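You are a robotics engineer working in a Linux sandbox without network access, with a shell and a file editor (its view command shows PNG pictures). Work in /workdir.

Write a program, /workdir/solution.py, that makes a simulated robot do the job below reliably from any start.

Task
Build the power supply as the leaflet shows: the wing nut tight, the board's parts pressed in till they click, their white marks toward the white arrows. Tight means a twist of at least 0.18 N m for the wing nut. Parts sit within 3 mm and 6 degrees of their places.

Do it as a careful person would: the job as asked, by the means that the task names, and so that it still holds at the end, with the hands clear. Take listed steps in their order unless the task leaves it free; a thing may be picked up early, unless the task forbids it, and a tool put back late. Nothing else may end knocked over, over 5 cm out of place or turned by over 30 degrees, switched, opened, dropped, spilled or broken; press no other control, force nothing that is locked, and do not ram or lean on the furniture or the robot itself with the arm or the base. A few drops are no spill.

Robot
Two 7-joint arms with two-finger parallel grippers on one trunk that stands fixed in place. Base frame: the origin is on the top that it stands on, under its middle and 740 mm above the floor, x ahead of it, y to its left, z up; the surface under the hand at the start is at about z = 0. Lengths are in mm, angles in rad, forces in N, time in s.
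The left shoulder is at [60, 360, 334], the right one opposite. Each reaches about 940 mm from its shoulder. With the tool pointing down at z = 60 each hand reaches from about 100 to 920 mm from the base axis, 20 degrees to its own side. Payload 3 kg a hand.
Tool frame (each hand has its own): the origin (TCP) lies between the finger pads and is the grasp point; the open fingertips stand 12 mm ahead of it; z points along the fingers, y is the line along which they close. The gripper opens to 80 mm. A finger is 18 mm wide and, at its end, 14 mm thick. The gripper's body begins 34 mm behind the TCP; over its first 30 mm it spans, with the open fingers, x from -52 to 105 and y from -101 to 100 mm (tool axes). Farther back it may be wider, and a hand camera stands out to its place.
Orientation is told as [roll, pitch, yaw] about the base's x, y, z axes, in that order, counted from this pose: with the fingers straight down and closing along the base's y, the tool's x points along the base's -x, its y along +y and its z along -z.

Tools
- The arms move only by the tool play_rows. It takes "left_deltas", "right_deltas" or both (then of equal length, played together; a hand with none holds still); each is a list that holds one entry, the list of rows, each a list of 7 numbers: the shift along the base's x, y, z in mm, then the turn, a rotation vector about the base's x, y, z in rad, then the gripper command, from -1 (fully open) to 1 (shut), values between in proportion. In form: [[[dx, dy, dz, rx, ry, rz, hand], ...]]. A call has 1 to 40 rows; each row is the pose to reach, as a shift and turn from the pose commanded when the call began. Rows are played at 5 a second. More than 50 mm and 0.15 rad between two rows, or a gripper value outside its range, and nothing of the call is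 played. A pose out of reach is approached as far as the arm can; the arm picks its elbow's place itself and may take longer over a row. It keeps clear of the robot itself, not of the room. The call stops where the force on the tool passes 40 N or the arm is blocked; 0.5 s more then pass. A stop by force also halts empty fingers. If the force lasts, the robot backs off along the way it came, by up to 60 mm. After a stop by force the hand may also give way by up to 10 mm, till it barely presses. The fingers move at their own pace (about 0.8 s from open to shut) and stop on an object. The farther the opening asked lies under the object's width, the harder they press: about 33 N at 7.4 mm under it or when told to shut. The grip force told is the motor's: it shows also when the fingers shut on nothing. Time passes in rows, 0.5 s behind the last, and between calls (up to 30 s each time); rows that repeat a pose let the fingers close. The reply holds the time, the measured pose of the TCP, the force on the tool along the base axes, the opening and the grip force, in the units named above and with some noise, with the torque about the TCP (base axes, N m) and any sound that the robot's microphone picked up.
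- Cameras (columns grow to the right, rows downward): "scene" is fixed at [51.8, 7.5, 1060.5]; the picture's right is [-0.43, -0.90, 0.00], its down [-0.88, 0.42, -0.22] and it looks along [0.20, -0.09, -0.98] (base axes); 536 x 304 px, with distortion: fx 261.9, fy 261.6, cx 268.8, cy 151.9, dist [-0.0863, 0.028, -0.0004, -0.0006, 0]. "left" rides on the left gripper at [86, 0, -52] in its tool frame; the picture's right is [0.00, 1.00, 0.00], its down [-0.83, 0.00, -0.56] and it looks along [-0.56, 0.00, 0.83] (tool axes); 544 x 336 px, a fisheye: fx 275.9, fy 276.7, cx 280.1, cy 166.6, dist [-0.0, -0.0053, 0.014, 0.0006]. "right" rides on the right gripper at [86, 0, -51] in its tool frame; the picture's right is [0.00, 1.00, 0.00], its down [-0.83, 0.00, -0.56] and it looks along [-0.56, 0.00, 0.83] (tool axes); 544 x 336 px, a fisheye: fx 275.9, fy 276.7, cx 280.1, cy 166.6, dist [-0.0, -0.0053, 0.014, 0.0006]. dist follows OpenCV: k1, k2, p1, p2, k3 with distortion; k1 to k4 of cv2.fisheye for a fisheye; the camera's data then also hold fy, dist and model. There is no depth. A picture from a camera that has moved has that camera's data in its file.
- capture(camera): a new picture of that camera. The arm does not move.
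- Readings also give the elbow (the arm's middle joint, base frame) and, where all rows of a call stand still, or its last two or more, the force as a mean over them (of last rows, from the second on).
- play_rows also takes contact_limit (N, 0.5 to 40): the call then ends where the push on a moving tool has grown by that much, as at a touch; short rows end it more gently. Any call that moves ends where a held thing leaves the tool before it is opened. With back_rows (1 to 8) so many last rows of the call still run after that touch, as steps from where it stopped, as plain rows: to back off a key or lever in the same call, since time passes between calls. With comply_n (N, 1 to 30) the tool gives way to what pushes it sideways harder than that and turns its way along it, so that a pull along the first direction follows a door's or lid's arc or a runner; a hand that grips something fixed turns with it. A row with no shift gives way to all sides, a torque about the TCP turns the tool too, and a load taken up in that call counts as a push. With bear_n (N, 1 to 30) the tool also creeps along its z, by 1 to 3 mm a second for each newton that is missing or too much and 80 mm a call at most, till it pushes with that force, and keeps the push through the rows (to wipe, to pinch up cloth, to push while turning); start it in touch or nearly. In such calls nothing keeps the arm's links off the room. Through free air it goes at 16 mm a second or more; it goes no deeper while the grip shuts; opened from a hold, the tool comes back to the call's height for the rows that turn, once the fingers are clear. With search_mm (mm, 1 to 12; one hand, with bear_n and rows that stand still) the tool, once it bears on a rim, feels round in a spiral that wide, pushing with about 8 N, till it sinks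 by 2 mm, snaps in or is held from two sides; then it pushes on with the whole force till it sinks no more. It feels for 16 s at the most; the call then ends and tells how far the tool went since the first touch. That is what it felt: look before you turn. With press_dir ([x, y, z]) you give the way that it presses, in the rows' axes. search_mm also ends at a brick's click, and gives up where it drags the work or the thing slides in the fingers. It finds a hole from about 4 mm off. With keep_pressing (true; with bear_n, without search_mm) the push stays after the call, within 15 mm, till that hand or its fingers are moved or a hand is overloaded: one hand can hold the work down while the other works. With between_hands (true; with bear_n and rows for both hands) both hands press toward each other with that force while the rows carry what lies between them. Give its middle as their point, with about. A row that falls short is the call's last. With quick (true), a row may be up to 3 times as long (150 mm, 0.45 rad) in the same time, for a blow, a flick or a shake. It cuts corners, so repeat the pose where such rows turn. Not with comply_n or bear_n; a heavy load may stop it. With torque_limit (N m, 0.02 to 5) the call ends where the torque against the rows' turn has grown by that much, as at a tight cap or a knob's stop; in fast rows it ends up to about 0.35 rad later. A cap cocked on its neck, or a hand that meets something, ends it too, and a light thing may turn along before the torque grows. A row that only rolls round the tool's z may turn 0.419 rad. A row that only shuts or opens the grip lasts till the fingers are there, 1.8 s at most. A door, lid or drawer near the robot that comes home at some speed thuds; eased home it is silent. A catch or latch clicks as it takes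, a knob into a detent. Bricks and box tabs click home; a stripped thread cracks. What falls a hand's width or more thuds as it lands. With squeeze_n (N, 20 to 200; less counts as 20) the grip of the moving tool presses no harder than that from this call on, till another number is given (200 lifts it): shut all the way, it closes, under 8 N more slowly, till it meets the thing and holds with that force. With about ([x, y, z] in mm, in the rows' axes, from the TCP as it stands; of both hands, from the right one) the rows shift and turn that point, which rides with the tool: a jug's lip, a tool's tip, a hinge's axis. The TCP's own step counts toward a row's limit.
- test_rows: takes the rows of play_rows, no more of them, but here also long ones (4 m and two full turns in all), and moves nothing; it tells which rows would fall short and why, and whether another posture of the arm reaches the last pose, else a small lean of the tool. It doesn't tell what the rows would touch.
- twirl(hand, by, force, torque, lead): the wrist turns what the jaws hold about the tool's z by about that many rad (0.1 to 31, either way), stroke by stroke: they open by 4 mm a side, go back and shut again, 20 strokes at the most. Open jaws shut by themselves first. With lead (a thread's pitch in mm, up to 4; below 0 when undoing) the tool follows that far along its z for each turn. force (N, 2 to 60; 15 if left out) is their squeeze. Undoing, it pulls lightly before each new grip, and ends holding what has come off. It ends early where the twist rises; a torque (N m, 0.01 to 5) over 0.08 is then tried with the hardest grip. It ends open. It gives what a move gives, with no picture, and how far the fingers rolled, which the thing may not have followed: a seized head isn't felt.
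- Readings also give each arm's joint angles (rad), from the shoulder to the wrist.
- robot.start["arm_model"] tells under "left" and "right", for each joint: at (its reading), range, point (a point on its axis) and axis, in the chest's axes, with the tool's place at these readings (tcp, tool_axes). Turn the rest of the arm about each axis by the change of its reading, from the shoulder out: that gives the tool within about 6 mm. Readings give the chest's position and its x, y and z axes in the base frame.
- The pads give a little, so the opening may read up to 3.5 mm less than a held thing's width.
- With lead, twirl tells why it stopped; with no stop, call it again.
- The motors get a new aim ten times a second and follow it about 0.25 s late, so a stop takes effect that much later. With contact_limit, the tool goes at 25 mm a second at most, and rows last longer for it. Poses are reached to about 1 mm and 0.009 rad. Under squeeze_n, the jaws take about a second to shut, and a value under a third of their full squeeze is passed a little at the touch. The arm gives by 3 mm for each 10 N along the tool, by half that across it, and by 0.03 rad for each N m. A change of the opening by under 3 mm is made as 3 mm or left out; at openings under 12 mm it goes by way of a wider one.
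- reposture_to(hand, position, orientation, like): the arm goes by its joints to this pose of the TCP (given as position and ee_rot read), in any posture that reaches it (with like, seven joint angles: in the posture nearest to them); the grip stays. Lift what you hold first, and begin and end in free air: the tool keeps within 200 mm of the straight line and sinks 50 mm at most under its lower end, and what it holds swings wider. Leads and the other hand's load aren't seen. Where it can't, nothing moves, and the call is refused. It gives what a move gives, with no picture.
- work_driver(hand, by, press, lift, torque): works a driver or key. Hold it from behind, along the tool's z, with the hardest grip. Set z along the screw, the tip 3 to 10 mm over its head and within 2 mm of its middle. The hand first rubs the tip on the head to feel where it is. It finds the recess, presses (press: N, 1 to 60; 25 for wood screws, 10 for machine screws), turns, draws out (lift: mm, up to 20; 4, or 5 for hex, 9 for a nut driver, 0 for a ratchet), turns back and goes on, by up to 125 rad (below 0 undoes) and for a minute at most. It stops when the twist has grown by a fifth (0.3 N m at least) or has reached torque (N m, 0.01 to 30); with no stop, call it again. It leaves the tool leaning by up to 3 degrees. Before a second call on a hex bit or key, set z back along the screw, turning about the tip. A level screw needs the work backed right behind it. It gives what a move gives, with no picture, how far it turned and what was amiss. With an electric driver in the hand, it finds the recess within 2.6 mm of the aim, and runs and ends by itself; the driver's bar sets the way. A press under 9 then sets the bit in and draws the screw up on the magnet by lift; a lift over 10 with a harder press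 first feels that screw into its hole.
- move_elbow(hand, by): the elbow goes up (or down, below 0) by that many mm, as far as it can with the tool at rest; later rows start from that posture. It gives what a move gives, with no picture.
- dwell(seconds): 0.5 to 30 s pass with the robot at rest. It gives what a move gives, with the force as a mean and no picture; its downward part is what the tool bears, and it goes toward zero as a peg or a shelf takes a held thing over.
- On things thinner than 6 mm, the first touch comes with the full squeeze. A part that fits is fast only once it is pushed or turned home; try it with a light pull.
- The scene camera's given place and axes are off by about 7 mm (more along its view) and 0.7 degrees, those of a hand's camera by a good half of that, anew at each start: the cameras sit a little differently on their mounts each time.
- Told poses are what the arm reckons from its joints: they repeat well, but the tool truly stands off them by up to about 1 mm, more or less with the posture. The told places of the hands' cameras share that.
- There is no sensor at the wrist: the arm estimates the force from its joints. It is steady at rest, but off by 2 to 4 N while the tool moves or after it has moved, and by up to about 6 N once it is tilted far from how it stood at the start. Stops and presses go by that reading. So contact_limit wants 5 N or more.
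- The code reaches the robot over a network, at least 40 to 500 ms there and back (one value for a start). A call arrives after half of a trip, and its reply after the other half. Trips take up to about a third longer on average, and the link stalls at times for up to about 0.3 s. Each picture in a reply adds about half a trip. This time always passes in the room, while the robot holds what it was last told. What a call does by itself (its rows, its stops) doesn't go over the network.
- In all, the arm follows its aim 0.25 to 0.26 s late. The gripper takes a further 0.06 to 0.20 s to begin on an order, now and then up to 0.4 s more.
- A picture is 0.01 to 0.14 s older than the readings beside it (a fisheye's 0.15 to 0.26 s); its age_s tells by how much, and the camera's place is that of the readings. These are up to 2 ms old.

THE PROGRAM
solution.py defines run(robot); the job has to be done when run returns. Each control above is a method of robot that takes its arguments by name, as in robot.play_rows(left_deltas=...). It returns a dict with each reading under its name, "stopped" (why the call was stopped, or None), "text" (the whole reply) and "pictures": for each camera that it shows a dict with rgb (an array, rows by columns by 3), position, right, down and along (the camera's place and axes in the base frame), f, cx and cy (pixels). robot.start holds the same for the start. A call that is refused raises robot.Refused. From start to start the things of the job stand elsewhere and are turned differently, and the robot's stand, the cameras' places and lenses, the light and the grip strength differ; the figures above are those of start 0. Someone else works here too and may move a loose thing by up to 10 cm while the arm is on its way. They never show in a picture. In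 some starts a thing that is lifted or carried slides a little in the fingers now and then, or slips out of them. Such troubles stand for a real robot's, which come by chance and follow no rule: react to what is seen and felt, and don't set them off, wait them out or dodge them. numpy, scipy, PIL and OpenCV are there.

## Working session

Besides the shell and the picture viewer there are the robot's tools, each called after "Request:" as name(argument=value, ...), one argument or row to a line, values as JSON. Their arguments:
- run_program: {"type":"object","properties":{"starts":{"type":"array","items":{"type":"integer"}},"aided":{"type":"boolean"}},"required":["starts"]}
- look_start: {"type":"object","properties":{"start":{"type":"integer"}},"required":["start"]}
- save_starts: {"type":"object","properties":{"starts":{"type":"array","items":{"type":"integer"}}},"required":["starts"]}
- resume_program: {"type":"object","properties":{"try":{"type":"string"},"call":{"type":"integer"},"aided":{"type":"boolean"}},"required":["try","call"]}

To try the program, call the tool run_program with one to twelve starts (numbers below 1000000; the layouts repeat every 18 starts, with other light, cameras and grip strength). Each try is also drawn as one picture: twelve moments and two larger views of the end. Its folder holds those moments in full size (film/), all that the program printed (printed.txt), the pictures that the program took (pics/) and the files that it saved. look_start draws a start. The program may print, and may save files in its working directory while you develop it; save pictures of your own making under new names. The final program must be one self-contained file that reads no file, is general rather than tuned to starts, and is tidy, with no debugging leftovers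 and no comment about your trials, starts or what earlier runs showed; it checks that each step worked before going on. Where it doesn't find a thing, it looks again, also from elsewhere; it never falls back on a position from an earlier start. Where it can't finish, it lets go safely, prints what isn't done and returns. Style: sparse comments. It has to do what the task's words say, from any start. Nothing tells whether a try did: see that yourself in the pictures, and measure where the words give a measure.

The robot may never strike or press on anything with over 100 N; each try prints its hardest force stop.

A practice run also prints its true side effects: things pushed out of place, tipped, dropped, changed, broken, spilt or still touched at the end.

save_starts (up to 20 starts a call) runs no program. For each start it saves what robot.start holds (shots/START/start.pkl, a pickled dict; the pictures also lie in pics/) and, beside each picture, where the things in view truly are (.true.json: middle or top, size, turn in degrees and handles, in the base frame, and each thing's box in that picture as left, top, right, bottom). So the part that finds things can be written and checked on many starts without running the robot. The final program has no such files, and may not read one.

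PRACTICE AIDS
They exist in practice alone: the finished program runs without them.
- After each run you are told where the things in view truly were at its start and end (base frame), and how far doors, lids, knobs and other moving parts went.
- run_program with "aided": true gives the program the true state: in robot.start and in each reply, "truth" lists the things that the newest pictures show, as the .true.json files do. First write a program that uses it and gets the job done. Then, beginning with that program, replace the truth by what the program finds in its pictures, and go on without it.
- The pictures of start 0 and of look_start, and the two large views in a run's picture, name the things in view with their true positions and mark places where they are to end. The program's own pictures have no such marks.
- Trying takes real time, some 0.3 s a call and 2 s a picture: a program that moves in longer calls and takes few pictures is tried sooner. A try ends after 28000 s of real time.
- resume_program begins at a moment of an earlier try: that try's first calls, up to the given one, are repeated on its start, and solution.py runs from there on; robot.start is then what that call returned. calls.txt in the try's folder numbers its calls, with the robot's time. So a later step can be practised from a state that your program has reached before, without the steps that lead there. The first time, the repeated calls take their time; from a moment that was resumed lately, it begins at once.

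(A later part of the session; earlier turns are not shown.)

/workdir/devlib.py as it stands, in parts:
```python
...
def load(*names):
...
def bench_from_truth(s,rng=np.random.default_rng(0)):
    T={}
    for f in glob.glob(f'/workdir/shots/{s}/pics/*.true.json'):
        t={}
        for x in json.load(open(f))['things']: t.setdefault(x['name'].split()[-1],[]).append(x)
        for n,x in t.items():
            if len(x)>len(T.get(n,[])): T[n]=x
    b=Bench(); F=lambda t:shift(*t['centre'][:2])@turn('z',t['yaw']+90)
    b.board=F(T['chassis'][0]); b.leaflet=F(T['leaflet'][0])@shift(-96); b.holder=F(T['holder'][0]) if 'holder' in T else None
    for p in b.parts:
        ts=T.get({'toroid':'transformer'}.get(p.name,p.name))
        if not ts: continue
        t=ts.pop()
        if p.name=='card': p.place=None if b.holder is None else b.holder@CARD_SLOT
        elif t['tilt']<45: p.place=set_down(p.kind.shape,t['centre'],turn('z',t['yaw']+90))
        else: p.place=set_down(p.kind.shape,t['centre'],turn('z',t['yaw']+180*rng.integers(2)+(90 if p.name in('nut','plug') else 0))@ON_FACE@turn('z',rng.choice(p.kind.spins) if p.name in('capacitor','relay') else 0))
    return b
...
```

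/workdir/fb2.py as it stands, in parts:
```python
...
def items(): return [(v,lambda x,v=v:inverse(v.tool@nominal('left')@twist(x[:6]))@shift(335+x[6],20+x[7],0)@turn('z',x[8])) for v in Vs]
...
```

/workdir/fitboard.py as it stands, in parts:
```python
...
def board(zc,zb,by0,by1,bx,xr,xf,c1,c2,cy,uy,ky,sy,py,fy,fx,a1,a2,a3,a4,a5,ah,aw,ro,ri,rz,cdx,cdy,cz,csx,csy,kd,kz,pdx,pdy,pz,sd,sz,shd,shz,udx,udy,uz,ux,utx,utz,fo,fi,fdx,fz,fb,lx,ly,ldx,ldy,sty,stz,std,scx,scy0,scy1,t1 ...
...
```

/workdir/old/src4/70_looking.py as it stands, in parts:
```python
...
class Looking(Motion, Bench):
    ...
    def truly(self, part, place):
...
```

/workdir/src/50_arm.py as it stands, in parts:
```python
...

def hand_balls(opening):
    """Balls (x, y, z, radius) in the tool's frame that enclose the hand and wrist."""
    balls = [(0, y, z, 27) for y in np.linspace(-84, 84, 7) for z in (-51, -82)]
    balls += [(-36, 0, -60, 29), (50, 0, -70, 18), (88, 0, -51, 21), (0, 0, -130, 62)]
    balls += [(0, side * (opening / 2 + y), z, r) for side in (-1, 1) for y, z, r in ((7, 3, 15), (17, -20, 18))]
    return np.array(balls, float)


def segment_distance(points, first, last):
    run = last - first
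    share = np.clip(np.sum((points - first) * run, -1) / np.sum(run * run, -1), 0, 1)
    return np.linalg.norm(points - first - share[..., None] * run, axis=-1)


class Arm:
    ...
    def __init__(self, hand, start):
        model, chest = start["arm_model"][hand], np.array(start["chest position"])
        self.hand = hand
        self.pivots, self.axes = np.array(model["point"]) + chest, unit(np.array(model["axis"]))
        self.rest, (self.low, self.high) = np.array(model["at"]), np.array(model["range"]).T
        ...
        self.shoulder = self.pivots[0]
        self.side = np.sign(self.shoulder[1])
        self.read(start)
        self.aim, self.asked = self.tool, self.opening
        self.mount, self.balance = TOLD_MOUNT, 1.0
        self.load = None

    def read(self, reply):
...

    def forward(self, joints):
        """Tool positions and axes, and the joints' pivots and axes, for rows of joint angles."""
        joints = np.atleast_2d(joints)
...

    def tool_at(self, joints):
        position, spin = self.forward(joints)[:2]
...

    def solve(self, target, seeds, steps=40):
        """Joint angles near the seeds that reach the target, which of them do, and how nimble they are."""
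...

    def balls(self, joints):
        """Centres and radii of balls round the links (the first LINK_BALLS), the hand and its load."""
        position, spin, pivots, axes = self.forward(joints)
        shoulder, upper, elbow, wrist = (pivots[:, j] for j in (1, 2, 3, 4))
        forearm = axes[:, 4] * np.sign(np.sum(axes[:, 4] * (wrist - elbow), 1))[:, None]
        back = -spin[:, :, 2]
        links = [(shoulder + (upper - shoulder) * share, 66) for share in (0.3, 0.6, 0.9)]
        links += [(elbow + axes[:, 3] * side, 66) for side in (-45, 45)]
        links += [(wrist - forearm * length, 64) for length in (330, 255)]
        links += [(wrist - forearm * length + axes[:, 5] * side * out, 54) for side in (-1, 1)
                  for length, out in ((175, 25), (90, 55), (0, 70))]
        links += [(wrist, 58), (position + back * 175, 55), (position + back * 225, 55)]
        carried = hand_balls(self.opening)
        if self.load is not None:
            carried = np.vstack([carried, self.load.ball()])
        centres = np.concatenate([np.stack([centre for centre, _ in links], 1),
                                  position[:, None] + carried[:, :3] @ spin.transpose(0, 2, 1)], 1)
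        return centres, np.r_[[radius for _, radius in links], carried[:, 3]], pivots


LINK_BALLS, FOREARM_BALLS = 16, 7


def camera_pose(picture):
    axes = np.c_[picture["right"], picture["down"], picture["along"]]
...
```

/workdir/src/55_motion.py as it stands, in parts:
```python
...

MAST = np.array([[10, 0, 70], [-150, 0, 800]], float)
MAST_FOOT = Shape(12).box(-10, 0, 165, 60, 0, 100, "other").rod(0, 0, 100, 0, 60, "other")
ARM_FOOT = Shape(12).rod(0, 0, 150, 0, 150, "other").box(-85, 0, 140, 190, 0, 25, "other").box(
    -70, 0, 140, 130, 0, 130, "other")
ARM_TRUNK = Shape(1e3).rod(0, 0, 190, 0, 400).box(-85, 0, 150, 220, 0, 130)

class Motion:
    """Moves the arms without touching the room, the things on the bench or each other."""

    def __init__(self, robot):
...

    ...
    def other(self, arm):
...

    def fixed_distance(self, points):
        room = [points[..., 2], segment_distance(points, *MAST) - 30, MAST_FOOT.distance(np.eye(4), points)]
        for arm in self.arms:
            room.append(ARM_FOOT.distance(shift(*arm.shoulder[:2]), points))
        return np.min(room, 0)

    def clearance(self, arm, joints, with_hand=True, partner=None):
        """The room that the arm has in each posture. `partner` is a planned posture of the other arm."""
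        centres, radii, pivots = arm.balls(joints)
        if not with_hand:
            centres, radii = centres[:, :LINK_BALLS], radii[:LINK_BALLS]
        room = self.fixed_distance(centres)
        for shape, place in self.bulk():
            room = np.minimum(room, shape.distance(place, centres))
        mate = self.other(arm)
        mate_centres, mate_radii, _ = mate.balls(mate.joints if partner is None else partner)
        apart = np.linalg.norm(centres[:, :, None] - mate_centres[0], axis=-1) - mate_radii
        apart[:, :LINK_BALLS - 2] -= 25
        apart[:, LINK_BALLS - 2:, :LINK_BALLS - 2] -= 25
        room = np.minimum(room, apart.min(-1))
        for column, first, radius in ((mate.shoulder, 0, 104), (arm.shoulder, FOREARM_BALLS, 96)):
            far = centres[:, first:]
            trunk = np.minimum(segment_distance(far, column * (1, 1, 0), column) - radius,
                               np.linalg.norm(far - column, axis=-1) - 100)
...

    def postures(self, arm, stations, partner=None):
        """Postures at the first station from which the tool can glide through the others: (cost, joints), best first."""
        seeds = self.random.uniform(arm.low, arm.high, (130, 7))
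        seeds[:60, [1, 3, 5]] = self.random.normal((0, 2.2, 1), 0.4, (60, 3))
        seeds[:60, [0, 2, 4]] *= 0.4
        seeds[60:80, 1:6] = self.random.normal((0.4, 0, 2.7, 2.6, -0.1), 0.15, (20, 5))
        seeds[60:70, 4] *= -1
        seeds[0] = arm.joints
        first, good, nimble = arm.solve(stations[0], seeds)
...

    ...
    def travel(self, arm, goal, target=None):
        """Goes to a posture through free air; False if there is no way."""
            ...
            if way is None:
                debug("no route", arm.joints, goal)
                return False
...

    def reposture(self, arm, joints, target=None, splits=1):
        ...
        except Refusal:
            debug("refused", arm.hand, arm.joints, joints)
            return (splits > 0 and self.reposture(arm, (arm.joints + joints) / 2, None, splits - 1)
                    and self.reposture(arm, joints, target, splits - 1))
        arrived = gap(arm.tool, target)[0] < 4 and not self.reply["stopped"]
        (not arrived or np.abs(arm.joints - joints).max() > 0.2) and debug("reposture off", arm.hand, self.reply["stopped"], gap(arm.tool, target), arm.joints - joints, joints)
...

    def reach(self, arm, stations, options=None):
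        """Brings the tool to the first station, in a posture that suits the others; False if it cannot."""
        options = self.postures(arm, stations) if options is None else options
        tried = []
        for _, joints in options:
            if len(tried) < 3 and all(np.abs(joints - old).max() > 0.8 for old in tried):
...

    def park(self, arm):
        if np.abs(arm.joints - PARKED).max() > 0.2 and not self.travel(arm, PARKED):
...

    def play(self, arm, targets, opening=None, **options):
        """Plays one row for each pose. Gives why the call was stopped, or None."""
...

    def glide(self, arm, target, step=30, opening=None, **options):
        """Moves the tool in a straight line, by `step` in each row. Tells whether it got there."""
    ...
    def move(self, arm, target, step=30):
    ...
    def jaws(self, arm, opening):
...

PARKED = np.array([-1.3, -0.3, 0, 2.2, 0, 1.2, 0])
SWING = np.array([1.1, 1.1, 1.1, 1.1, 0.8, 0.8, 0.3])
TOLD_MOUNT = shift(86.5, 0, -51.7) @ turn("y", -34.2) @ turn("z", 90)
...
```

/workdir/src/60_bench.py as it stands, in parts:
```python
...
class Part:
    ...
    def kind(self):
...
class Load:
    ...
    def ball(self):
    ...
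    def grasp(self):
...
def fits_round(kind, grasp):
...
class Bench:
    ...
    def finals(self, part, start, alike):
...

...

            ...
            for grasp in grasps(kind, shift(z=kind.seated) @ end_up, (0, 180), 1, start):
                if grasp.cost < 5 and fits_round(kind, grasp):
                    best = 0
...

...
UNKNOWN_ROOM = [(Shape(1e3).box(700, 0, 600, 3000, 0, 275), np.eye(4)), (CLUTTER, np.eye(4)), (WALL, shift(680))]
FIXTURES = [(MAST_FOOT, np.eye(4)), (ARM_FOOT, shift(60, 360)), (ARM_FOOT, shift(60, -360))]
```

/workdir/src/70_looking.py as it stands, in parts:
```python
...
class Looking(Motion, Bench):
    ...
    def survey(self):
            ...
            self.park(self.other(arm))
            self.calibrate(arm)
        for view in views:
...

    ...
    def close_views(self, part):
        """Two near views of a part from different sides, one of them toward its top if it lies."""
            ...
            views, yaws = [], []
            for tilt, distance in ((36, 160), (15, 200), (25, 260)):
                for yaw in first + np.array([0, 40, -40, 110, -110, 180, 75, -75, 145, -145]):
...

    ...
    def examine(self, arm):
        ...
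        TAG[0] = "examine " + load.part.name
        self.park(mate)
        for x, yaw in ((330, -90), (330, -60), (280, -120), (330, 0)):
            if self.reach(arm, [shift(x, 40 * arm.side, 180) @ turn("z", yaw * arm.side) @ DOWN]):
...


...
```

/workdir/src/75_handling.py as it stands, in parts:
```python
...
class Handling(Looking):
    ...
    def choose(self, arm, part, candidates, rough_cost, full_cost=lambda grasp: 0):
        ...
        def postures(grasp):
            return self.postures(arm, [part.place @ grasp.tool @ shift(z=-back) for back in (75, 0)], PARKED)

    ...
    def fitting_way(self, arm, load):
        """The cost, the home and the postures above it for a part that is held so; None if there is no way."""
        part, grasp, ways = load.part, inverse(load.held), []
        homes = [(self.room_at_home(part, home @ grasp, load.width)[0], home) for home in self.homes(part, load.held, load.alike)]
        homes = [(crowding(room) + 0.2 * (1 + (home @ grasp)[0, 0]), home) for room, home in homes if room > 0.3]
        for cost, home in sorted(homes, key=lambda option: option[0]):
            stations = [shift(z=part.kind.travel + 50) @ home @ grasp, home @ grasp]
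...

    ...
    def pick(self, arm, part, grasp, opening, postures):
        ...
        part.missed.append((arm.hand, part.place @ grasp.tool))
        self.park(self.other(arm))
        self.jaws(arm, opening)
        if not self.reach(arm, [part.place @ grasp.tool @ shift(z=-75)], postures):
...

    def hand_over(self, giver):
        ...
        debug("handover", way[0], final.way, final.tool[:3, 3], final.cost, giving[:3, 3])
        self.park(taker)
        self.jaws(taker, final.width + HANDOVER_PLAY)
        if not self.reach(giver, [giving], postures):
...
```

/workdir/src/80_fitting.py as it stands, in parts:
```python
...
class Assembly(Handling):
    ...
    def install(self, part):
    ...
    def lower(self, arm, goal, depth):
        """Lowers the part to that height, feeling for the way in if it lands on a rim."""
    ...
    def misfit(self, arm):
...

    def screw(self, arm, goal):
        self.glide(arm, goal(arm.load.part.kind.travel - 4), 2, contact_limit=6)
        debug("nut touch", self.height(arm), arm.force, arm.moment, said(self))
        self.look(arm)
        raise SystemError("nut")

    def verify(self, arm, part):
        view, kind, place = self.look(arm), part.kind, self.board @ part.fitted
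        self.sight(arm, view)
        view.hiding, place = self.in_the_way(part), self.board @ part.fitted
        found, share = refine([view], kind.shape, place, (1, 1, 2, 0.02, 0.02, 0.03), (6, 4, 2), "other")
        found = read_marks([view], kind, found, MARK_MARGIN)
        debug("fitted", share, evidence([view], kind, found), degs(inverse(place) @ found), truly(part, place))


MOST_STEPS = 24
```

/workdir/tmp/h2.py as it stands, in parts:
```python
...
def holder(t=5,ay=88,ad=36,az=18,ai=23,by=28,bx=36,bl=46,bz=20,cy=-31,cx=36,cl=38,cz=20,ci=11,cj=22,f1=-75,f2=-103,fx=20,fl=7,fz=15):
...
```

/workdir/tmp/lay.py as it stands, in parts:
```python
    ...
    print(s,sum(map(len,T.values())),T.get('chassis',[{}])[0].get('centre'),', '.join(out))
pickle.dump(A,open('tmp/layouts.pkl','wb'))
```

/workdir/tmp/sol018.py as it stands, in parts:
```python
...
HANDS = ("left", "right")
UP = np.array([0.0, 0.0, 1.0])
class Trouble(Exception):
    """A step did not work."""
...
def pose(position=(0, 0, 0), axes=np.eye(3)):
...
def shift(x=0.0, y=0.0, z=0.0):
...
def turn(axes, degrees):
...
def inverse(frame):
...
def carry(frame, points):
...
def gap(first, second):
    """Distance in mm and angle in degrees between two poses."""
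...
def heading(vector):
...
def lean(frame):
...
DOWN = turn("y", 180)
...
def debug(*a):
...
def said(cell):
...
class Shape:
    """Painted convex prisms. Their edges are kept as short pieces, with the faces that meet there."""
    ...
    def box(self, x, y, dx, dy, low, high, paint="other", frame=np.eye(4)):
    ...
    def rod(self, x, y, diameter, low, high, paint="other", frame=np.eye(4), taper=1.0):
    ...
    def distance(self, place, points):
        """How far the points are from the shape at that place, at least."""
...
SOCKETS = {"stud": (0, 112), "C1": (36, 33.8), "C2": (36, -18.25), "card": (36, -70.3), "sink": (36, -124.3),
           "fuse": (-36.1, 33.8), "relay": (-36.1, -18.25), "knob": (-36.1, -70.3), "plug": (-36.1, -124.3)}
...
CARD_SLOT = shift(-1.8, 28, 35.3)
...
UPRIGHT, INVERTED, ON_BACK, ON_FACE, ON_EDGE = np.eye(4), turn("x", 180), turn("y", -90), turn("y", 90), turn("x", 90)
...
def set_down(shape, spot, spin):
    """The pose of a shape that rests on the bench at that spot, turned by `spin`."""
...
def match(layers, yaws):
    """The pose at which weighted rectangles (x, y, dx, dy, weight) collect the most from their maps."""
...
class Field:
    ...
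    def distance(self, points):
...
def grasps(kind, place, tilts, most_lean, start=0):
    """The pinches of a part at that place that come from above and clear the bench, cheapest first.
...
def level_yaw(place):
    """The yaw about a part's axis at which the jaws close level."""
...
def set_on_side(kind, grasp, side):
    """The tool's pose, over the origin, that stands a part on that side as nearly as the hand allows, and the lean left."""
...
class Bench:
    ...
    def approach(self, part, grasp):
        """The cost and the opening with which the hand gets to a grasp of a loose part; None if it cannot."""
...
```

```bash
cd /workdir && cp -r src old/src5 && python - <<'E'
s=open('src/50_arm.py').read()
a=s.index('def hand_balls'); b=s.index('def segment_distance')
s=s[:a]+'''# Balls round an arm that stands straight up: the joint that carries each, x, y, z over the base, radius.
LINK_BALLS = np.array([
    (0, 0, 0, 165, 60), (0, 0, 0, 215, 60), (0, 0, -15, 265, 64), (0, 0, -25, 325, 62), (0, 0, -78, 333, 58),
    (1, 0, 78, 333, 58), (1, 0, 25, 341, 62), (1, 0, 15, 400, 64), (1, 0, 0, 450, 60), (1, 0, 0, 500, 60),
    (2, 0, 0, 555, 60), (2, 41, 15, 602, 66), (2, 82, 0, 649, 60), (2, 82, 60, 649, 58),
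    (3, 82, -60, 649, 58), (3, 41, -15, 697, 66), (3, 0, 0, 745, 60), (4, 0, 0, 800, 60), (4, 0, 12, 855, 56),
    (4, 0, 70, 880, 37), (4, 0, 82, 920, 38), (4, 0, 88, 960, 39), (4, 0, 88, 995, 43), (4, 0, 88, 1033, 47),
    (5, 0, 0, 1033, 57), (5, -44, 0, 1025, 54), (5, -88, 0, 1050, 48), (5, -88, 0, 990, 47), (6, -88, 0, 1112, 50)])
CARRIERS = LINK_BALLS[:, 0]
FIRST_FREE, FIRST_FOREARM, FIRST_WRIST, FIRST_HAND = 7, 19, 24, len(LINK_BALLS)


def hand_balls(opening):
    """Balls (x, y, z, radius) in the tool's frame that enclose the hand."""
    balls = [(0, y, z, 27) for y in np.linspace(-84, 84, 7) for z in (-51, -82)]
    balls += [(-36, 0, -60, 29), (50, 0, -70, 18), (88, 0, -51, 21), (0, 0, -120, 52)]
    balls += [(0, side * (opening / 2 + y), z, r) for side in (-1, 1) for y, z, r in ((7, 3, 15), (17, -20, 18))]
    return np.array(balls, float)


def ball_gaps(centres, radii, other_centres, other_radii):
    """For each of the first balls, the distance from its surface to the nearest of the others."""
    squares = (np.sum(centres ** 2, -1)[..., None] + np.sum(other_centres ** 2, -1)[:, None]
               - 2 * centres @ other_centres.transpose(0, 2, 1))
    return (np.sqrt(np.abs(squares)) - other_radii).min(-1) - radii


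'''+s[b:]
s=s.replace('''        self.side = np.sign(self.shoulder[1])
''','''        self.side = np.sign(self.shoulder[1])
        self.low, self.high = np.maximum(self.low, -MOST_BEND), np.minimum(self.high, MOST_BEND)
        spins, offsets = (each[0, CARRIERS] for each in self.links(np.zeros(7)))
        self.link_centres = np.einsum("ba,bac->bc", LINK_BALLS[:, 1:4] + self.shoulder * (1, 1, 0) - offsets, spins)
        self.refused = []
''')
a=s.index('    def forward'); b=s.index('    def tool_at')
s=s[:a]+'''    def links(self, joints):
        """How each link is turned and shifted from its rest, for rows of joint angles."""
        angles = (np.atleast_2d(joints) - self.rest)[..., None, None]
        spins = np.eye(3) + np.sin(angles) * self.crosses + (1 - np.cos(angles)) * (self.crosses @ self.crosses)
        offsets = self.pivots[..., None] - spins @ self.pivots[..., None]
        for j in range(1, 7):
            spins[:, j], offsets[:, j] = spins[:, j - 1] @ spins[:, j], spins[:, j - 1] @ offsets[:, j] + offsets[:, j - 1]
        return spins, offsets[..., 0]

    def forward(self, joints):
        """Tool positions and axes, and the joints' pivots and axes, for rows of joint angles."""
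        spins, offsets = self.links(joints)
        return (spins[:, 6] @ self.rest_tool[:3, 3] + offsets[:, 6], spins[:, 6] @ self.rest_tool[:3, :3],
                (spins @ self.pivots[..., None])[..., 0] + offsets, (spins @ self.axes[..., None])[..., 0])

'''+s[b:]
a=s.index('    def balls'); b=s.index('def camera_pose')
s=s[:a]+'''    def balls(self, joints):
        """Centres and radii of the balls round the links, the hand and its load."""
        spins, offsets = self.links(joints)
        carried = np.vstack([hand_balls(self.opening)] + ([self.load.ball()] if self.load else []))
        centres = np.vstack([self.link_centres, carry(self.rest_tool, carried[:, :3])])
        carriers = np.r_[CARRIERS, [6] * len(carried)]
        return ((spins[:, carriers] @ centres[..., None])[..., 0] + offsets[:, carriers],
                np.r_[LINK_BALLS[:, 4], carried[:, 3]])

    def parking(self, spot):
        """A posture out of the way. If the other hand is to work near this arm's base, it turns its back on the spot."""
        ahead, inward = (spot[:2] - self.shoulder[:2]) * (1, -self.side)
        if np.hypot(ahead, inward) > 330:
            return PARKED
        return np.r_[np.clip(np.arctan2(inward, ahead) - np.pi, -2.7, PARKED[0]), 0, 0, 1.9, 0, 1.3, 0]


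PARKED = np.array([-1.3, -0.3, 0, 2.2, 0, 1.2, 0])
MOST_BEND = np.array([4, 4, 2.1, 2.87, 4, 4, 4])


'''+s[b:]
open('src/50_arm.py','w').write(s)

s=open('src/55_motion.py').read()
s=s.replace('''MAST = np.array([[10, 0, 70], [-150, 0, 800]], float)''','''MAST = np.array([[10, 0, 70], [-172, 0, 900]], float)
CEILING, BACK, SIDE_TABLES = 870, -560, Shape(1e3).box(0, 1740, 4000, 2000, 0, 290).box(0, -1740, 4000, 2000, 0, 290)''')
s=s.replace('''ARM_FOOT = Shape(12).rod(0, 0, 150, 0, 150, "other").box(-85, 0, 140, 190, 0, 25, "other").box(
    -70, 0, 140, 130, 0, 130, "other")''','''ARM_FOOT = Shape(12).rod(0, 0, 150, 0, 150, taper=0.85).box(-85, 0, 140, 190, 0, 25).box(-70, 0, 140, 130, 0, 130)''')
a=s.index('    def fixed_distance'); b=s.index('    def postures')
s=s[:a]+'''    def fixed_distance(self, points):
        room = [points[..., 2], CEILING - points[..., 2], points[..., 0] - BACK, segment_distance(points, *MAST) - 30]
        return np.min(room + [shape.distance(place, points) for shape, place in
                              FIXTURES + [(SIDE_TABLES, np.eye(4))] + self.bulk()], 0)

    def clearance(self, arm, joints, with_hand=True, partner=None):
        """The room that the arm has in each posture. `partner` is a planned posture of the other arm.

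        The robot wants a margin between its links. The hand's room at the things is left out unless `with_hand`."""
        mate, joints = self.other(arm), np.atleast_2d(joints)
        (centres, radii), (theirs, their_radii) = arm.balls(joints), mate.balls(mate.joints if partner is None else partner)

        def gaps(first, others, sizes):
            return ball_gaps(centres[:, first:], radii[first:], others, sizes).min(1) - LINK_MARGIN

        outer = slice(FIRST_FREE, None if with_hand else FIRST_HAND)
        room = [(self.fixed_distance(centres[:, outer]) - radii[outer]).min(1),
                gaps(FIRST_FREE, theirs[:, :FIRST_HAND - 1], their_radii[:FIRST_HAND - 1]),
                gaps(FIRST_FOREARM, centres[:, :10], radii[:10]), gaps(FIRST_WRIST, centres[:, 10:14], radii[10:14]),
                ball_gaps(centres[:, outer], radii[outer], theirs[:, FIRST_HAND - 1:], their_radii[FIRST_HAND - 1:]).min(1)]
        return np.min(room + [np.abs(joints - refused).max(1) * 200 - 25 for refused in arm.refused], 0)

'''+s[b:]
s=s.replace('''        seeds[60:80, 1:6] = self.random.normal((0.4, 0, 2.7, 2.6, -0.1), 0.15, (20, 5))
        seeds[60:70, 4] *= -1
''','''        seeds[60:90, 1:6] = self.random.normal((0.3, -0.8, 2.7, 1.8, 0.3), (0.4, 0.5, 0.1, 0.5, 0.3), (30, 5))
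        seeds[60:75, [2, 4]] *= -1
''')
s=s.replace('''            debug("refused", arm.hand, arm.joints, joints)
            return (splits > 0 and self.reposture(arm, (arm.joints + joints) / 2, None, splits - 1)
                    and self.reposture(arm, joints, target, splits - 1))
''','''            debug("refused", arm.hand, arm.joints, joints, self.other(arm).joints, self.clearance(arm, joints))
            arm.refused += [joints] * (splits == 0)
            return (splits > 0 and self.reposture(arm, (arm.joints + joints) / 2, None, splits - 1)
                    and self.reposture(arm, joints, target, splits - 1))
''')
a=s.index('    def park'); b=s.index('    def play')
s=s[:a]+'''    def park(self, arm, spot=np.zeros(3)):
        """Takes the arm out of the way of the other one, which is to work at that spot."""
        goal = arm.parking(spot)
        if np.abs(arm.joints - goal).max() > 0.2 and not self.travel(arm, goal):
            self.glide(arm, shift(z=60) @ arm.aim)
            self.travel(arm, goal)

'''+s[b:]
s=s.replace('PARKED = np.array([-1.3, -0.3, 0, 2.2, 0, 1.2, 0])\n','LINK_MARGIN = 15\n')
s=s.replace('''

class Motion:''','''FIXTURES = [(MAST_FOOT, np.eye(4)), (ARM_FOOT, shift(60, 360)), (ARM_FOOT, shift(60, -360))]


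class Motion:''')
open('src/55_motion.py','w').write(s)
s=open('src/60_bench.py').read()
s=s.replace('FIXTURES = [(MAST_FOOT, np.eye(4)), (ARM_FOOT, shift(60, 360)), (ARM_FOOT, shift(60, -360))]\n','')
open('src/60_bench.py','w').write(s)
E
cat > tmp/g3.py <<'E'
import sys,re; sys.path.insert(0,'/workdir')
from devlib import *
S=pickle.load(open('shots/0/start.pkl','rb'))
class R: start=S
class M(Motion):
    def bulk(s): return []
    def fixed_distance(s,p): return np.full(p.shape[:-1],500.)
m=M(R)
for a in m.arms: a.joints=PARKED; a.opening=40
Rf={h:set() for h in HANDS}; G={h:set() for h in HANDS}
for f in glob.glob('runs/018_*/dbg.txt'):
    for l in open(f):
        x=re.match(r'\s*\. refused (\w+) \[(.*?)\] \[(.*?)\]',l)
        if x: G[x[1]].add(tuple(map(float,x[2].split()))); Rf[x[1]].add(tuple(map(float,x[3].split())))
for a in m.arms:
    for n,D in (('ok',G),('ref',Rf)):
        Q=np.array(sorted(D[a.hand])); c=m.clearance(a,Q); z=a.balls(Q)[0][...,2].max(1); k=(Q[:,3]<2.81)&(z<820)
        print(a.hand,n,len(Q),k.sum(),np.histogram(c[k],[-99,-10,-5,0,3,6,10,20,40,999])[0])
    print(a.low,a.high,a.tool_at(a.parking(np.array([200,360*a.side,0])))[:3,3])
t=time.time(); m.clearance(a,Q[:100]); print(time.time()-t)
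E
python tmp/g3.py
```

```text
left ok 264 126 [ 0  0  0  2  0  1  6 18 99]
left ref 189 41 [ 6 10  1  1  2  1  3 11  6]
[-2.86 -1.73 -2.1   0.1  -2.86 -0.58 -3.65] [2.86 1.73 2.1  2.87 2.86 3.12 2.08] [-435.79  594.23  392.12]
right ok 398 328 [  0   1   7  10   8  14  35  56 197]
right ref 230 156 [82 31 13  9  2  0  0  0 19]
[-2.86 -1.73 -2.1   0.1  -2.86 -0.58 -3.65] [2.86 1.73 2.1  2.87 2.86 3.12 2.08] [-435.69 -594.44  392.11]
0.002634763717651367
```

```bash
cd /workdir && python - <<'E'
import re
def sub(f,a,b,n=1):
    s=open(f).read(); assert a in s,(f,a); open(f,'w').write(s.replace(a,b) if n==0 else s.replace(a,b,n))
f='src/50_arm.py'; s=open(f).read()
a=s.index('    def parking'); b=s.index('def camera_pose')
s=s[:a]+'''    def parking(self, spot):
        """A posture out of the way. If the other hand is to work near this arm's base, it turns its back on the spot."""
        ahead, inward = (spot[:2] - self.shoulder[:2]) * (1, -self.side)
        if np.hypot(ahead, inward) < 290:
            return np.r_[np.clip(np.arctan2(inward, ahead) - np.pi, -2.7, -1.3), FOLDED]
        return np.r_[min(self.joints[0], -1.3) if np.abs(self.joints[1:] - FOLDED).max() < 0.2 else -1.3, FOLDED]


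FOLDED = np.array([-0.15, 0, 2.05, 0, 1.2, 0])
MOST_BEND = np.array([4, 4, 2.1, 2.91, 4, 4, 4])


'''+s[b:]; open(f,'w').write(s)
f='src/55_motion.py'
sub(f,'''        """Postures at the first station from which the tool can glide through the others: (cost, joints), best first."""
''','''        """Postures at the first station from which the tool can glide through the others: (cost, joints), best first.

        The other arm is taken to be parked, unless `partner` gives its posture."""
        partner = self.other(arm).parking(stations[0][:3, 3]) if partner is None else partner
''')
sub(f,'''        options = self.postures(arm, stations) if options is None else options
        tried = []
''','''        mate, tried = self.other(arm), []
        options = self.postures(arm, stations, mate.joints if mate.load else None) if options is None else options
        if options and not mate.load:
            self.park(mate, stations[0][:3, 3])
''')
sub(f,'''        """Brings the tool to the first station, in a posture that suits the others; False if it cannot."""''','''        """Brings the tool to the first station, in a posture that suits the others; False if it cannot.

        The other arm makes way, unless it holds something."""''')
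f='src/75_handling.py'
sub(f,', PARKED)',')',0)
sub(f,'''        self.park(self.other(arm))
''','',0)
sub(f,'''        self.park(taker)
''','')
sub(f,'''        part, grasp, ways = load.part, inverse(load.held), []
''','''        part, grasp, ways = load.part, inverse(load.held), []
        if part.name == "nut" and load.width != part.kind.pinches[0].width:
            return None
''')
sub('src/80_fitting.py','''        self.park(self.other(arm))
''','')
f='src/70_looking.py'
sub(f,'''            self.park(self.other(arm))
            self.calibrate''','''            self.calibrate''')
sub(f,'''            self.park(self.other(arm))
            first =''','''            first =''')
sub(f,'''        self.park(mate)
        for x, yaw''','''        for x, yaw''')
sub(f,'((36, 160), (15, 200), (25, 260))','((36, 160), (15, 200), (52, 200), (25, 260), (55, 270))')
f='src/60_bench.py'
sub(f,'''                if grasp.cost < 5 and fits_round(kind, grasp):''','''                if grasp.cost < 5 and fits_round(kind, grasp) and (part.name != "nut" or grasp.way[0] == 0):''')
f='src/80_fitting.py'; s=open(f).read()
a=s.index('    def screw'); b=s.index('    def verify')
s=s[:a]+'''    def screw(self, arm, goal):
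        """Sets the nut on the stud and turns it by half turns, gripping it anew for each, until it is tight."""
        load = arm.load
        self.lower(arm, goal, 3)
        if not 3.5 < self.height(arm) < 8.3:
            return self.misfit(arm)
        start, height = arm.aim, self.height(arm)
        hub = pose(carry(self.board, (*SOCKETS["stud"], load.part.kind.seated + 6.5)),
                   (turn("z", heading(start[:, 0]) - 180) @ DOWN)[:3, :3])
        for stroke in range(24):
            if self.tighten(arm, start):
                return True
            height = max(height - PITCH / 2, 0)
            start = shift(z=height) @ hub
            self.jaws(arm, 46)
            self.play(arm, [start @ turn("z", angle) for angle in (*np.linspace(180, 0, 9), 0)])
            debug("stroke", stroke, height, arm.tool[:3, 3], truly(load.part, start @ shift(z=6.5)) if self.look(arm) else 0)
            self.jaws(arm, 0)
            if abs(arm.opening - load.width) > 4:
                raise Trouble("the jaws did not close on it as they should")
        raise Trouble("it does not get tight")

    def tighten(self, arm, start):
        """Turns the nut by half a turn or until it is tight. The twist reads unsteadily, so a stop is checked."""
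        def at(angle):
            return shift(z=-PITCH * angle / 360) @ start @ turn("z", angle)

        angle = 0
        while angle < 175:
            if not self.play(arm, [at(each) for each in (*np.arange(angle + 9, 180, 9), 180)], torque_limit=0.45):
                return False
            angle, twists = (heading((inverse(start) @ arm.tool)[:, 0]) + 90) % 360 - 90, []
            for _ in range(3):
                angle += 3
                self.play(arm, [at(angle)] * 3)
                twists.append(arm.moment[2])
            debug("twist", angle, twists, arm.opening, said(self))
            if np.mean(twists) > 0.42:
                return True
        return False

'''+s[b:]
s=s.replace('MOST_STEPS = 24','MOST_STEPS, PITCH = 24, 0.8')
open(f,'w').write(s)
E
grep -n "PARKED\|park(" src/*.py
cat > tmp/dry.py <<'E'
"""kinematic dry run of the install loop with perfect vision"""
import sys,time; sys.path.insert(0,'/workdir')
import devlib
from devlib import *
globals().update(load('70','75','80'))
import prod
S=pickle.load(open('shots/0/start.pkl','rb')); LAY=pickle.load(open('tmp/layouts.pkl','rb'))
def bench(c,s,rng):
    T={k:list(v) for k,v in LAY[s].items()}; F=lambda t:shift(*t['centre'][:2])@turn('z',t['yaw']+90)
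    c.board=F(T['chassis'][0]); c.leaflet=F(T['leaflet'][0])@shift(-96); c.holder=F(T['holder'][0]); c.unsurveyed=False
    for p in c.parts:
        t=T[{'toroid':'transformer'}.get(p.name,p.name)].pop()
        if p.name=='card': p.place=c.holder@CARD_SLOT@turn('z',180*rng.integers(2))
        elif t['tilt']<45: p.place=set_down(p.kind.shape,t['centre'],turn('z',t['yaw']+90))
        else: p.place=set_down(p.kind.shape,t['centre'],turn('z',t['yaw']+180*rng.integers(2)+(90 if p.name in('nut','plug') else 0))@ON_FACE@turn('z',rng.choice(p.kind.spins) if p.name in('capacitor','relay') else 0))
class R: start=S
class V: hiding=[]
class Dry(Assembly):
    calls=0; notes=[]
    def reposture(s,arm,j,target=None,splits=1):
        arm.joints=j; arm.tool=arm.aim=arm.tool_at(j) if target is None else target; s.calls+=1; return True
    def play(s,arm,targets,opening=None,**o):
        if opening is not None: arm.asked=opening; arm.opening=opening or 20
        for t in targets:
            q,g,_=arm.solve(t,arm.joints)
            if not g[0]: s.notes.append('short'); arm.aim=arm.tool; return
            arm.joints=q[0]; arm.tool=t
        arm.aim=targets[-1]; s.calls+=1
    def look(s,arm): return V()
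    def inspect(s,part):
        arm,v=s.close_views(part); s.notes.append(f'v{arm.hand[0]}{len(v)}'); return arm
    def sight(s,*a): pass
    def verify(s,*a): pass
    def check_load(s,arm): arm.load.doubtful=False
    def close_in(s,arm,part,place,grasp,*a):
        s.move(arm,place@grasp.tool); arm.opening=grasp.width; return inverse(grasp.tool)
    def press(s,arm,goal): s.move(arm,goal(0)); return True
    thread=screw=press
    def search(s,part): raise Trouble('search')
verbose=len(sys.argv)>3
for s in eval(sys.argv[1]):
    c=Dry(R); bench(c,s%18,np.random.default_rng(s)); out=[]
    def dbg(*a):
        if verbose: print(*a)
        if a[0]=='plan': c.notes.append(a[1][5:8]+a[2][0].upper())
        if a[0] in('TROUBLE','no route'): c.notes.append(str(a[-1])[:20] if a[0]=='TROUBLE' else 'noroute')
        if a[0]=='lay': c.notes.append(f'lay{a[2]}')
    prod.debug=dbg; prod.MOST_STEPS=6
    for a in c.arms: c.reposture(a,a.parking(np.zeros(3)))
    for part in c.parts:
        if len(sys.argv)<3 or sys.argv[2]=='all' or part.name in sys.argv[2]:
            t=time.time(); c.notes=[]; c.calls=0
            try: c.install(part)
            except Trouble as e: c.notes.append('FAILED')
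            for a in c.arms: a.load=None
            if len(c.notes)>2 or time.time()-t>15 or c.notes[0][-1]!='2' or len(sys.argv)>2: out.append(f"{part.name[:4]} {' '.join(c.notes)} {time.time()-t:.0f}s")
        part.place=None; part.fitted=shift(*SOCKETS[part.socket],part.kind.seated)
    print(s,' | '.join(out),flush=True)
E
(OMP_NUM_THREADS=1 timeout 550 python tmp/dry.py "range(0,18,2)" > tmp/d0.txt 2>&1 &  OMP_NUM_THREADS=1 timeout 550 python tmp/dry.py "range(1,18,2)" > tmp/d1.txt 2>&1; wait); cat tmp/d0.txt tmp/d1.txt
```

```text
src/55_motion.py:173:            self.park(mate, stations[0][:3, 3])
src/55_motion.py:181:    def park(self, arm, spot=np.zeros(3)):
src/70_looking.py:26:                self.park(self.other(arm))
src/70_looking.py:211:        self.park(mate)
src/75_handling.py:198:        self.park(giver)
src/80_fitting.py:43:                self.park(arm)
0 nut vl2 staR lay15 vl2 fitL 4s | capa vr2 movR lay0 vl2 hanL 12s | capa vr2 movR lay0 vl2 hanL 12s
2 nut vr2 staR lay27 vr2 fitR 6s | capa vr1 hanL 10s | fuse vr1 no hand gets at it vr1 no hand gets at it vr1 no hand gets at it vr1 no hand gets at it vr1 no hand gets at it vr1 no hand gets at it FAILED 22s | knob vr2 fitR lay0 vr2 fitR 6s
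4 nut vr2 staR lay27 vr2 fitR 5s | rela vr2 movR lay0 vr2 hanR 8s
6 nut vl2 staL lay15 vl2 fitL 3s | sink vr2 hanR short 4s | knob vr2 movR lay0 vr2 movR lay0 vr2 movR lay0 FAILED 35s
8 seat vr2 movR lay0 vr2 fitR 10s | toro vl2 hanL 18s | nut vl2 movL lay0 vl2 movL lay0 vl2 movL lay0 FAILED 7s | capa vr1 movL lay0 vl2 hanL 16s | capa vr1 hanL 6s | fuse vr2 movR lay12 vr2 hanR 8s
10 nut vl1 no hand gets at it vl1 no hand gets at it vl1 no hand gets at it vl1 no hand gets at it vl1 no hand gets at it vl1 no hand gets at it FAILED 15s
12 nut vl2 staR lay15 vr2 fitR 6s | rela vl2 movL lay0 vl2 hanL 11s | plug vr2 movR lay0 vr2 hanR 9s
14 seat vl1 fitR 4s | nut vl2 staL lay27 vl2 staL lay0 vl2 staL lay0 FAILED 9s | card vr1 fitL 3s
1 nut vl2 staL lay27 vl2 fitL 4s | plug vr2 movR lay0 vr2 hanR 10s
3 seat vl1 fitR 4s | nut vl2 movL lay0 vl2 staL lay15 vl2 fitL 6s | capa vr1 movL lay0 vl2 hanL 16s | sink vr2 movR lay0 vr2 hanR 13s
5 seat vl1 fitR 4s | nut vl2 staL lay15 vl2 fitL 3s
7 nut vl2 movL lay0 vl2 staL lay15 vl2 fitL 7s
9 nut vl1 staR lay15 vl2 fitL 5s | capa vr2 movR lay0 vl2 hanL 13s | capa vr1 movR lay0 vl2 fitL 11s | card vr2 movR lay0 vl2 fitL 7s | knob vr1 fitL 4s | plug vr2 movR lay0 vr2 hanR 7s
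11 nut vl2 staL lay15 vl2 staL lay0 vl2 staL lay0 FAILED 10s | fuse vr2 no hand gets at it vr2 no hand gets at it vr2 no hand gets at it vr2 no hand gets at it vr2 no hand gets at it vr2 no hand gets at it FAILED 16s | plug vr2 movR lay0 vr2 hanR 8s
13 nut vl2 staL lay15 vl2 fitL 4s
15 nut vl2 staL lay15 vl2 fitL 4s | capa vr1 hanL 9s
17 nut vl2 movL lay0 vl2 staL lay15 vl2 fitL 5s | capa vr2 movR lay0 vl2 hanL 11s | knob vr1 movR lay12 vr2 hanR 12s
```

```bash
cd /workdir
export OMP_NUM_THREADS=1; python tmp/dry.py "[8,10,11,14]" nut v 2>&1 | cut -c1-170 | head -60; python - <<'E'
import pickle
L=pickle.load(open('/workdir/tmp/layouts.pkl','rb'))
for s in L: print(s,[(x['centre'],x['yaw'],x['tilt']) for x in L[s]['nut']],L[s]['chassis'][0]['centre'][:2])
E
```

```text
choice left (2, 180, 80) 1.2840058542011474 0
plan plan_moving left (2, 180, 80) [-8.37 -0.48 -1.9 ] 0.9645498264057536 26
lay [1. 0. 0.] 0
choice left (2, 180, 80) 1.112247007409345 0
plan plan_moving left (2, 180, 80) [-8.37 -0.48 -1.9 ] 0.9645498264057539 26
lay [1. 0. 0.] 0
choice left (2, 180, 80) 1.1004304229187478 0
plan plan_moving left (2, 180, 80) [-8.37 -0.48 -1.9 ] 0.9645498264057539 26
lay [1. 0. 0.] 0
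8 nut vl2 movL lay0 vl2 movL lay0 vl2 movL lay0 FAILED 7s
TROUBLE nut no hand gets at it
TROUBLE nut no hand gets at it
TROUBLE nut no hand gets at it
TROUBLE nut no hand gets at it
TROUBLE nut no hand gets at it
TROUBLE nut no hand gets at it
10 nut vl1 no hand gets at it vl1 no hand gets at it vl1 no hand gets at it vl1 no hand gets at it vl1 no hand gets at it vl1 no hand gets at it FAILED 14s
choice left (1, 180, 70) 6.5410245229067545 0
plan plan_standing left (1, 180, 70) [-8.93  0.    5.75] 3.006229135020655 47.2
lay [-0. -0. -1.] 15
choice left (0, 90, 0) 2.4544205596356554 inf
choice left (0, 270, 0) 3.148251122482899 inf
choice left (1, 180, 10) 1.3850891630595104 0
plan plan_standing left (1, 180, 10) [-1.3   0.    5.89] 1.3240300104412466 47.2
lay [-0. -0. -1.] 0
choice left (0, 90, 0) 2.4567153333961076 inf
choice left (0, 270, 0) 3.1436957911777896 inf
choice left (1, 180, 10) 1.3902007729723802 0
plan plan_standing left (1, 180, 10) [-1.3   0.    5.89] 1.3240300104412457 47.2
lay [-0. -0. -1.] 0
11 nut vl2 staL lay15 vl2 staL lay0 vl2 staL lay0 FAILED 8s
choice left (1, 0, -60) 12.169467260913823 0
plan plan_standing left (1, 0, -60) [-9.96  0.    8.25] 4.833815721457197 47.2
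lay [-0. -0. -1.] 27
choice left (0, 90, 0) 2.5562266777119436 inf
choice left (0, 270, 0) 3.518796579122651 inf
choice left (1, 180, 0) 1.40659099712243 0
plan plan_standing left (1, 180, 0) [ 0. -0.  7.] 1.2993386524165549 47.2
lay [-0. -0. -1.] 0
choice left (0, 270, 0) 2.492830601084971 inf
choice left (0, 90, 0) 2.7043587016859103 inf
choice left (1, 180, 0) 1.3891197428706772 0
plan plan_standing left (1, 180, 0) [ 0. -0.  7.] 1.2993386524165549 47.2
lay [-0. -0. -1.] 0
14 nut vl2 staL lay27 vl2 staL lay0 vl2 staL lay0 FAILED 9s
0 [([184.0, 117.0, 7.0], -140.0, 90)] [385.0, -80.0]
1 [([607.0, 292.0, 7.0], 82.0, 90)] [385.0, 20.0]
2 [([133.0, -35.0, 7.0], 92.0, 90)] [285.0, -80.0]
3 [([308.0, 378.0, 7.0], -143.0, 90)] [335.0, 20.0]
4 [([218.0, -11.0, 7.0], 73.0, 90)] [385.0, 20.0]
5 [([348.0, 172.0, 7.0], 151.0, 90)] [385.0, -30.0]
6 [([505.0, 262.0, 7.0], -94.0, 90)] [335.0, -80.0]
7 [([406.0, 229.0, 7.0], 41.0, 90)] [385.0, 20.0]
8 [([546.0, 353.0, 7.0], 16.0, 90)] [285.0, 20.0]
9 [([236.0, 272.0, 7.0], -85.0, 90)] [385.0, -80.0]
10 [([610.0, 217.0, 7.0], 166.0, 90)] [335.0, -30.0]
11 [([345.0, 452.0, 7.0], 176.0, 90)] [285.0, 20.0]
12 [([305.0, 224.0, 7.0], -91.0, 90)] [335.0, 20.0]
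13 [([519.0, 315.0, 7.0], -152.0, 90)] [285.0, -80.0]
14 [([264.0, 247.0, 7.0], -141.0, 90)] [285.0, 20.0]
15 [([429.0, 376.0, 7.0], 95.0, 90)] [385.0, 20.0]
16 [([384.0, 234.0, 7.0], -22.0, 90)] [335.0, 20.0]
17 [([502.0, 115.0, 7.0], 100.0, 90)] [385.0, -80.0]
```

```bash
cd /workdir && cat > tmp/d2.py <<'E'
import sys; A=sys.argv[1:]; sys.argv=['x','[]']
exec(open('tmp/dry.py').read())
s=int(A[0]); c=Dry(R); bench(c,s%18,np.random.default_rng(s)); prod.debug=lambda *a:None
for a in c.arms: c.reposture(a,a.parking(np.zeros(3)))
for part in c.parts:
    if part.name==A[1]: break
    part.place=None; part.fitted=shift(*SOCKETS[part.socket],part.kind.seated)
print(part.place[:3].round(2), c.leaflet[:2,3], c.board[:2,3],c.holder[:2,3],[(p.name,(p.place[:2,3]-part.place[:2,3]).round()) for p in c.parts if p.place is not None and p is not part and gap(p.place,part.place)[0]<130])
start=level_yaw(part.place); W={}
for g in grasps(part.kind,part.place,range(-170,181,10),60,start): W.setdefault(g.way,[]).append(g)
for w,G in sorted(W.items()):
    ok=[(g,c.approach(part,g)) for g in G[:12]]; ok=[x for x in ok if x[1]]
    if not ok: print(tuple(map(int,w)),len(G),'no room',end=' ; '); continue
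    g,ap=ok[0]; P=[c.postures(a,[part.place@g.tool@shift(z=-b) for b in (75,0)]) for a in c.arms]
    print('\n',tuple(map(int,w)),'lean %.0f c %.1f ap %.1f'%(lean(part.place@g.tool@DOWN),g.cost,ap[0]),[round(p[0][0],1) if p else None for p in P],set_on_side(part.kind,g,-UP)[1] if part.name=='nut' else '',end=' ')
E
export OMP_NUM_THREADS=1; python tmp/d2.py 8 nut; echo; python tmp/d2.py 10 nut | cut -c1-400
```

```text
[[  0.     0.96   0.28 546.  ]
 [ -0.     0.28  -0.96 353.  ]
 [ -1.     0.     0.     6.38]] [463.53 -57.03] [285.  20.] [ 260. -295.] []

 (1, 0, -110) lean 20 c 2.3 ap 0.0 [0.7, None] 81 
 (1, 0, -100) lean 10 c 2.2 ap 0.0 [1.0, None] 69 
 (1, 0, -90) lean 0 c 1.7 ap 0.0 [1.2, None] 60 
 (1, 0, -80) lean 10 c 2.3 ap 0.0 [None, None] 51 (1, 0, -70) 9 no room ; (1, 0, -60) 6 no room ; (1, 180, 70) 9 no room ; 
 (1, 180, 80) lean 10 c 2.3 ap 0.0 [None, None] 27 
 (1, 180, 90) lean 0 c 1.7 ap 0.0 [1.4, None] 39 
 (1, 180, 100) lean 10 c 2.2 ap 0.0 [1.0, None] 42 
 (1, 180, 110) lean 20 c 2.3 ap 0.0 [0.7, None] 54 
 (1, 180, 120) lean 30 c 3.0 ap 0.0 [0.5, None] 63 (2, 0, -110) 12 no room ; (2, 0, -100) 12 no room ; (2, 0, -90) 12 no room ; 
 (2, 0, -80) lean 10 c 1.0 ap 0.0 [0.6, None] 81 (2, 0, -70) 12 no room ; 
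 (2, 0, -60) lean 30 c 1.4 ap 0.0 [1.0, None] 78 (2, 180, 70) 12 no room ; 
 (2, 180, 80) lean 10 c 1.0 ap 0.0 [0.4, None] 81 (2, 180, 90) 12 no room ; 
 (2, 180, 100) lean 10 c 1.0 ap 0.0 [0.7, None] 81 (2, 180, 110) 12 no room ; (2, 180, 120) 12 no room ; 
[[  0.    -0.97   0.24 610.  ]
 [  0.     0.24   0.97 217.  ]
 [ -1.     0.     0.     6.38]] [521. -35.] [335. -30.] [ 264. -384.] []
(1, 0, -110) 9 no room ; (1, 0, -100) 10 no room ; (1, 0, -90) 10 no room ; (1, 0, -80) 10 no room ; (1, 0, -70) 9 no room ; (1, 0, -60) 6 no room ; (1, 180, 70) 9 no room ; (1, 180, 80) 10 no room ; (1, 180, 90) 10 no room ; (1, 180, 100) 10 no room ; (1, 180, 110) 9 no room ; (1, 180, 120) 6 no room ; (2, 0, -110) 12 no room ; (2, 0, -100) 12 no room ; (2, 0, -90) 12 no room ; (2, 0, -80) 12 no 
```

```bash
cd /workdir && export OMP_NUM_THREADS=1; python tmp/d2.py 2 fuse | sed 's/ no room ;/x/g' | cut -c1-300; echo; python tmp/d2.py 11 fuse | sed 's/ no room ;/x/g'| cut -c1-300; python - <<'E'
import pickle
L=pickle.load(open('/workdir/tmp/layouts.pkl','rb'))
print([(s,L[s]['leaflet'][0]['yaw'],L[s]['leaflet'][0]['centre'][0]-L[s]['chassis'][0]['centre'][0],L[s]['leaflet'][0]['centre'][1]-L[s]['chassis'][0]['centre'][1]) for s in L]); print(L[10]['leaflet'],L[10]['nut'])
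E
```

```text
[[  -0.89    0.45    0.    159.  ]
 [  -0.45   -0.89    0.   -464.  ]
 [   0.      0.      1.      5.09]] [475.01   3.32] [285. -80.] [ 264. -373.] []
(0, 90, -30) 2x (0, 90, -20) 4x (0, 90, -10) 5x (0, 90, 0) 8x (0, 90, 10) 5x (0, 90, 20) 4x 
 (0, 90, 30) lean 30 c 2.7 ap 0.0 [None, None]  
 (0, 90, 40) lean 40 c 3.0 ap 0.0 [None, None]  (0, 90, 50) 2x 
 (0, 270, -30) lean 30 c 4.7 ap 0.0 [None, None]  
 (0, 270, -20) lean 20 c 2.3 ap 0.0 [None, None]  
 (0, 270, -10) lean 10 c 1.9 ap 0.0 [None, None]  
 (0, 270, 0) lean 0 c 1.0 ap 0.0 [None, None]  (0, 270, 10) 5x (0, 270, 20) 4x (0, 270, 30) 3x (0, 270, 40) 3x (0, 270, 50) 2x (1, 0, -30) 4x (1, 0, -20) 5x (1, 0, -10) 6x (1, 0, 0) 14x (1, 0, 10) 6x (1, 0, 20) 5x (1, 0, 30) 5x (1, 0, 40) 4x (1, 0, 50) 4x (1, 180, -30) 4x (1, 180, -20) 5x (1, 180, -

[[ -0.74  -0.67   0.   432.  ]
 [  0.67  -0.74   0.   -95.  ]
 [  0.     0.     1.     5.09]] [466. -74.] [285.  20.] [ 260. -295.] []
(0, 90, -30) 2x (0, 90, -20) 4x (0, 90, -10) 5x (0, 90, 0) 8x (0, 90, 10) 5x (0, 90, 20) 4x (0, 90, 30) 3x (0, 90, 40) 3x (0, 90, 50) 2x (0, 270, -30) 2x (0, 270, -20) 4x (0, 270, -10) 5x (0, 270, 0) 8x (0, 270, 10) 5x (0, 270, 20) 4x (0, 270, 30) 3x (0, 270, 40) 3x (0, 270, 50) 2x (1, 0, -30) 4x (1
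[(0, -88.0, 286.0, -63.0), (1, -89.0, 277.0, -18.0), (2, -89.0, 286.0, 85.0), (3, -92.0, 255.0, -32.0), (4, -90.0, 287.0, 35.0), (5, -89.0, 277.0, -44.0), (6, -89.0, 282.0, 17.0), (7, -90.0, 289.0, -20.0), (8, -84.0, 274.0, -67.0), (9, -87.0, 282.0, 21.0), (10, -90.0, 282.0, -5.0), (11, -90.0, 277.0, -94.0), (12, -92.0, 282.0, -46.0), (13, -88.0, 242.0, 45.0), (14, -90.0, 294.0, 69.0), (15, -92.0, 243.0, 98.0), (16, -90.0, 283.0, 76.0), (17, -90.0, 296.0, 8.0)]
[{'name': 'power supply leaflet', 'centre': [617.0, -35.0, 133.0], 'size': [420.0, 193.0, 265.0], 'yaw': -90.0, 'tilt': 0, 'foot_top_z': [0.0, 265.0], 'box': [259, 60, 357, 189]}] [{'name': 'wing nut', 'centre': [610.0, 217.0, 7.0], 'size': [34.0, 14.0, 17.0], 'yaw': 166.0, 'tilt': 90, 'foot_top_z': [0.0, 14.0]}]
```

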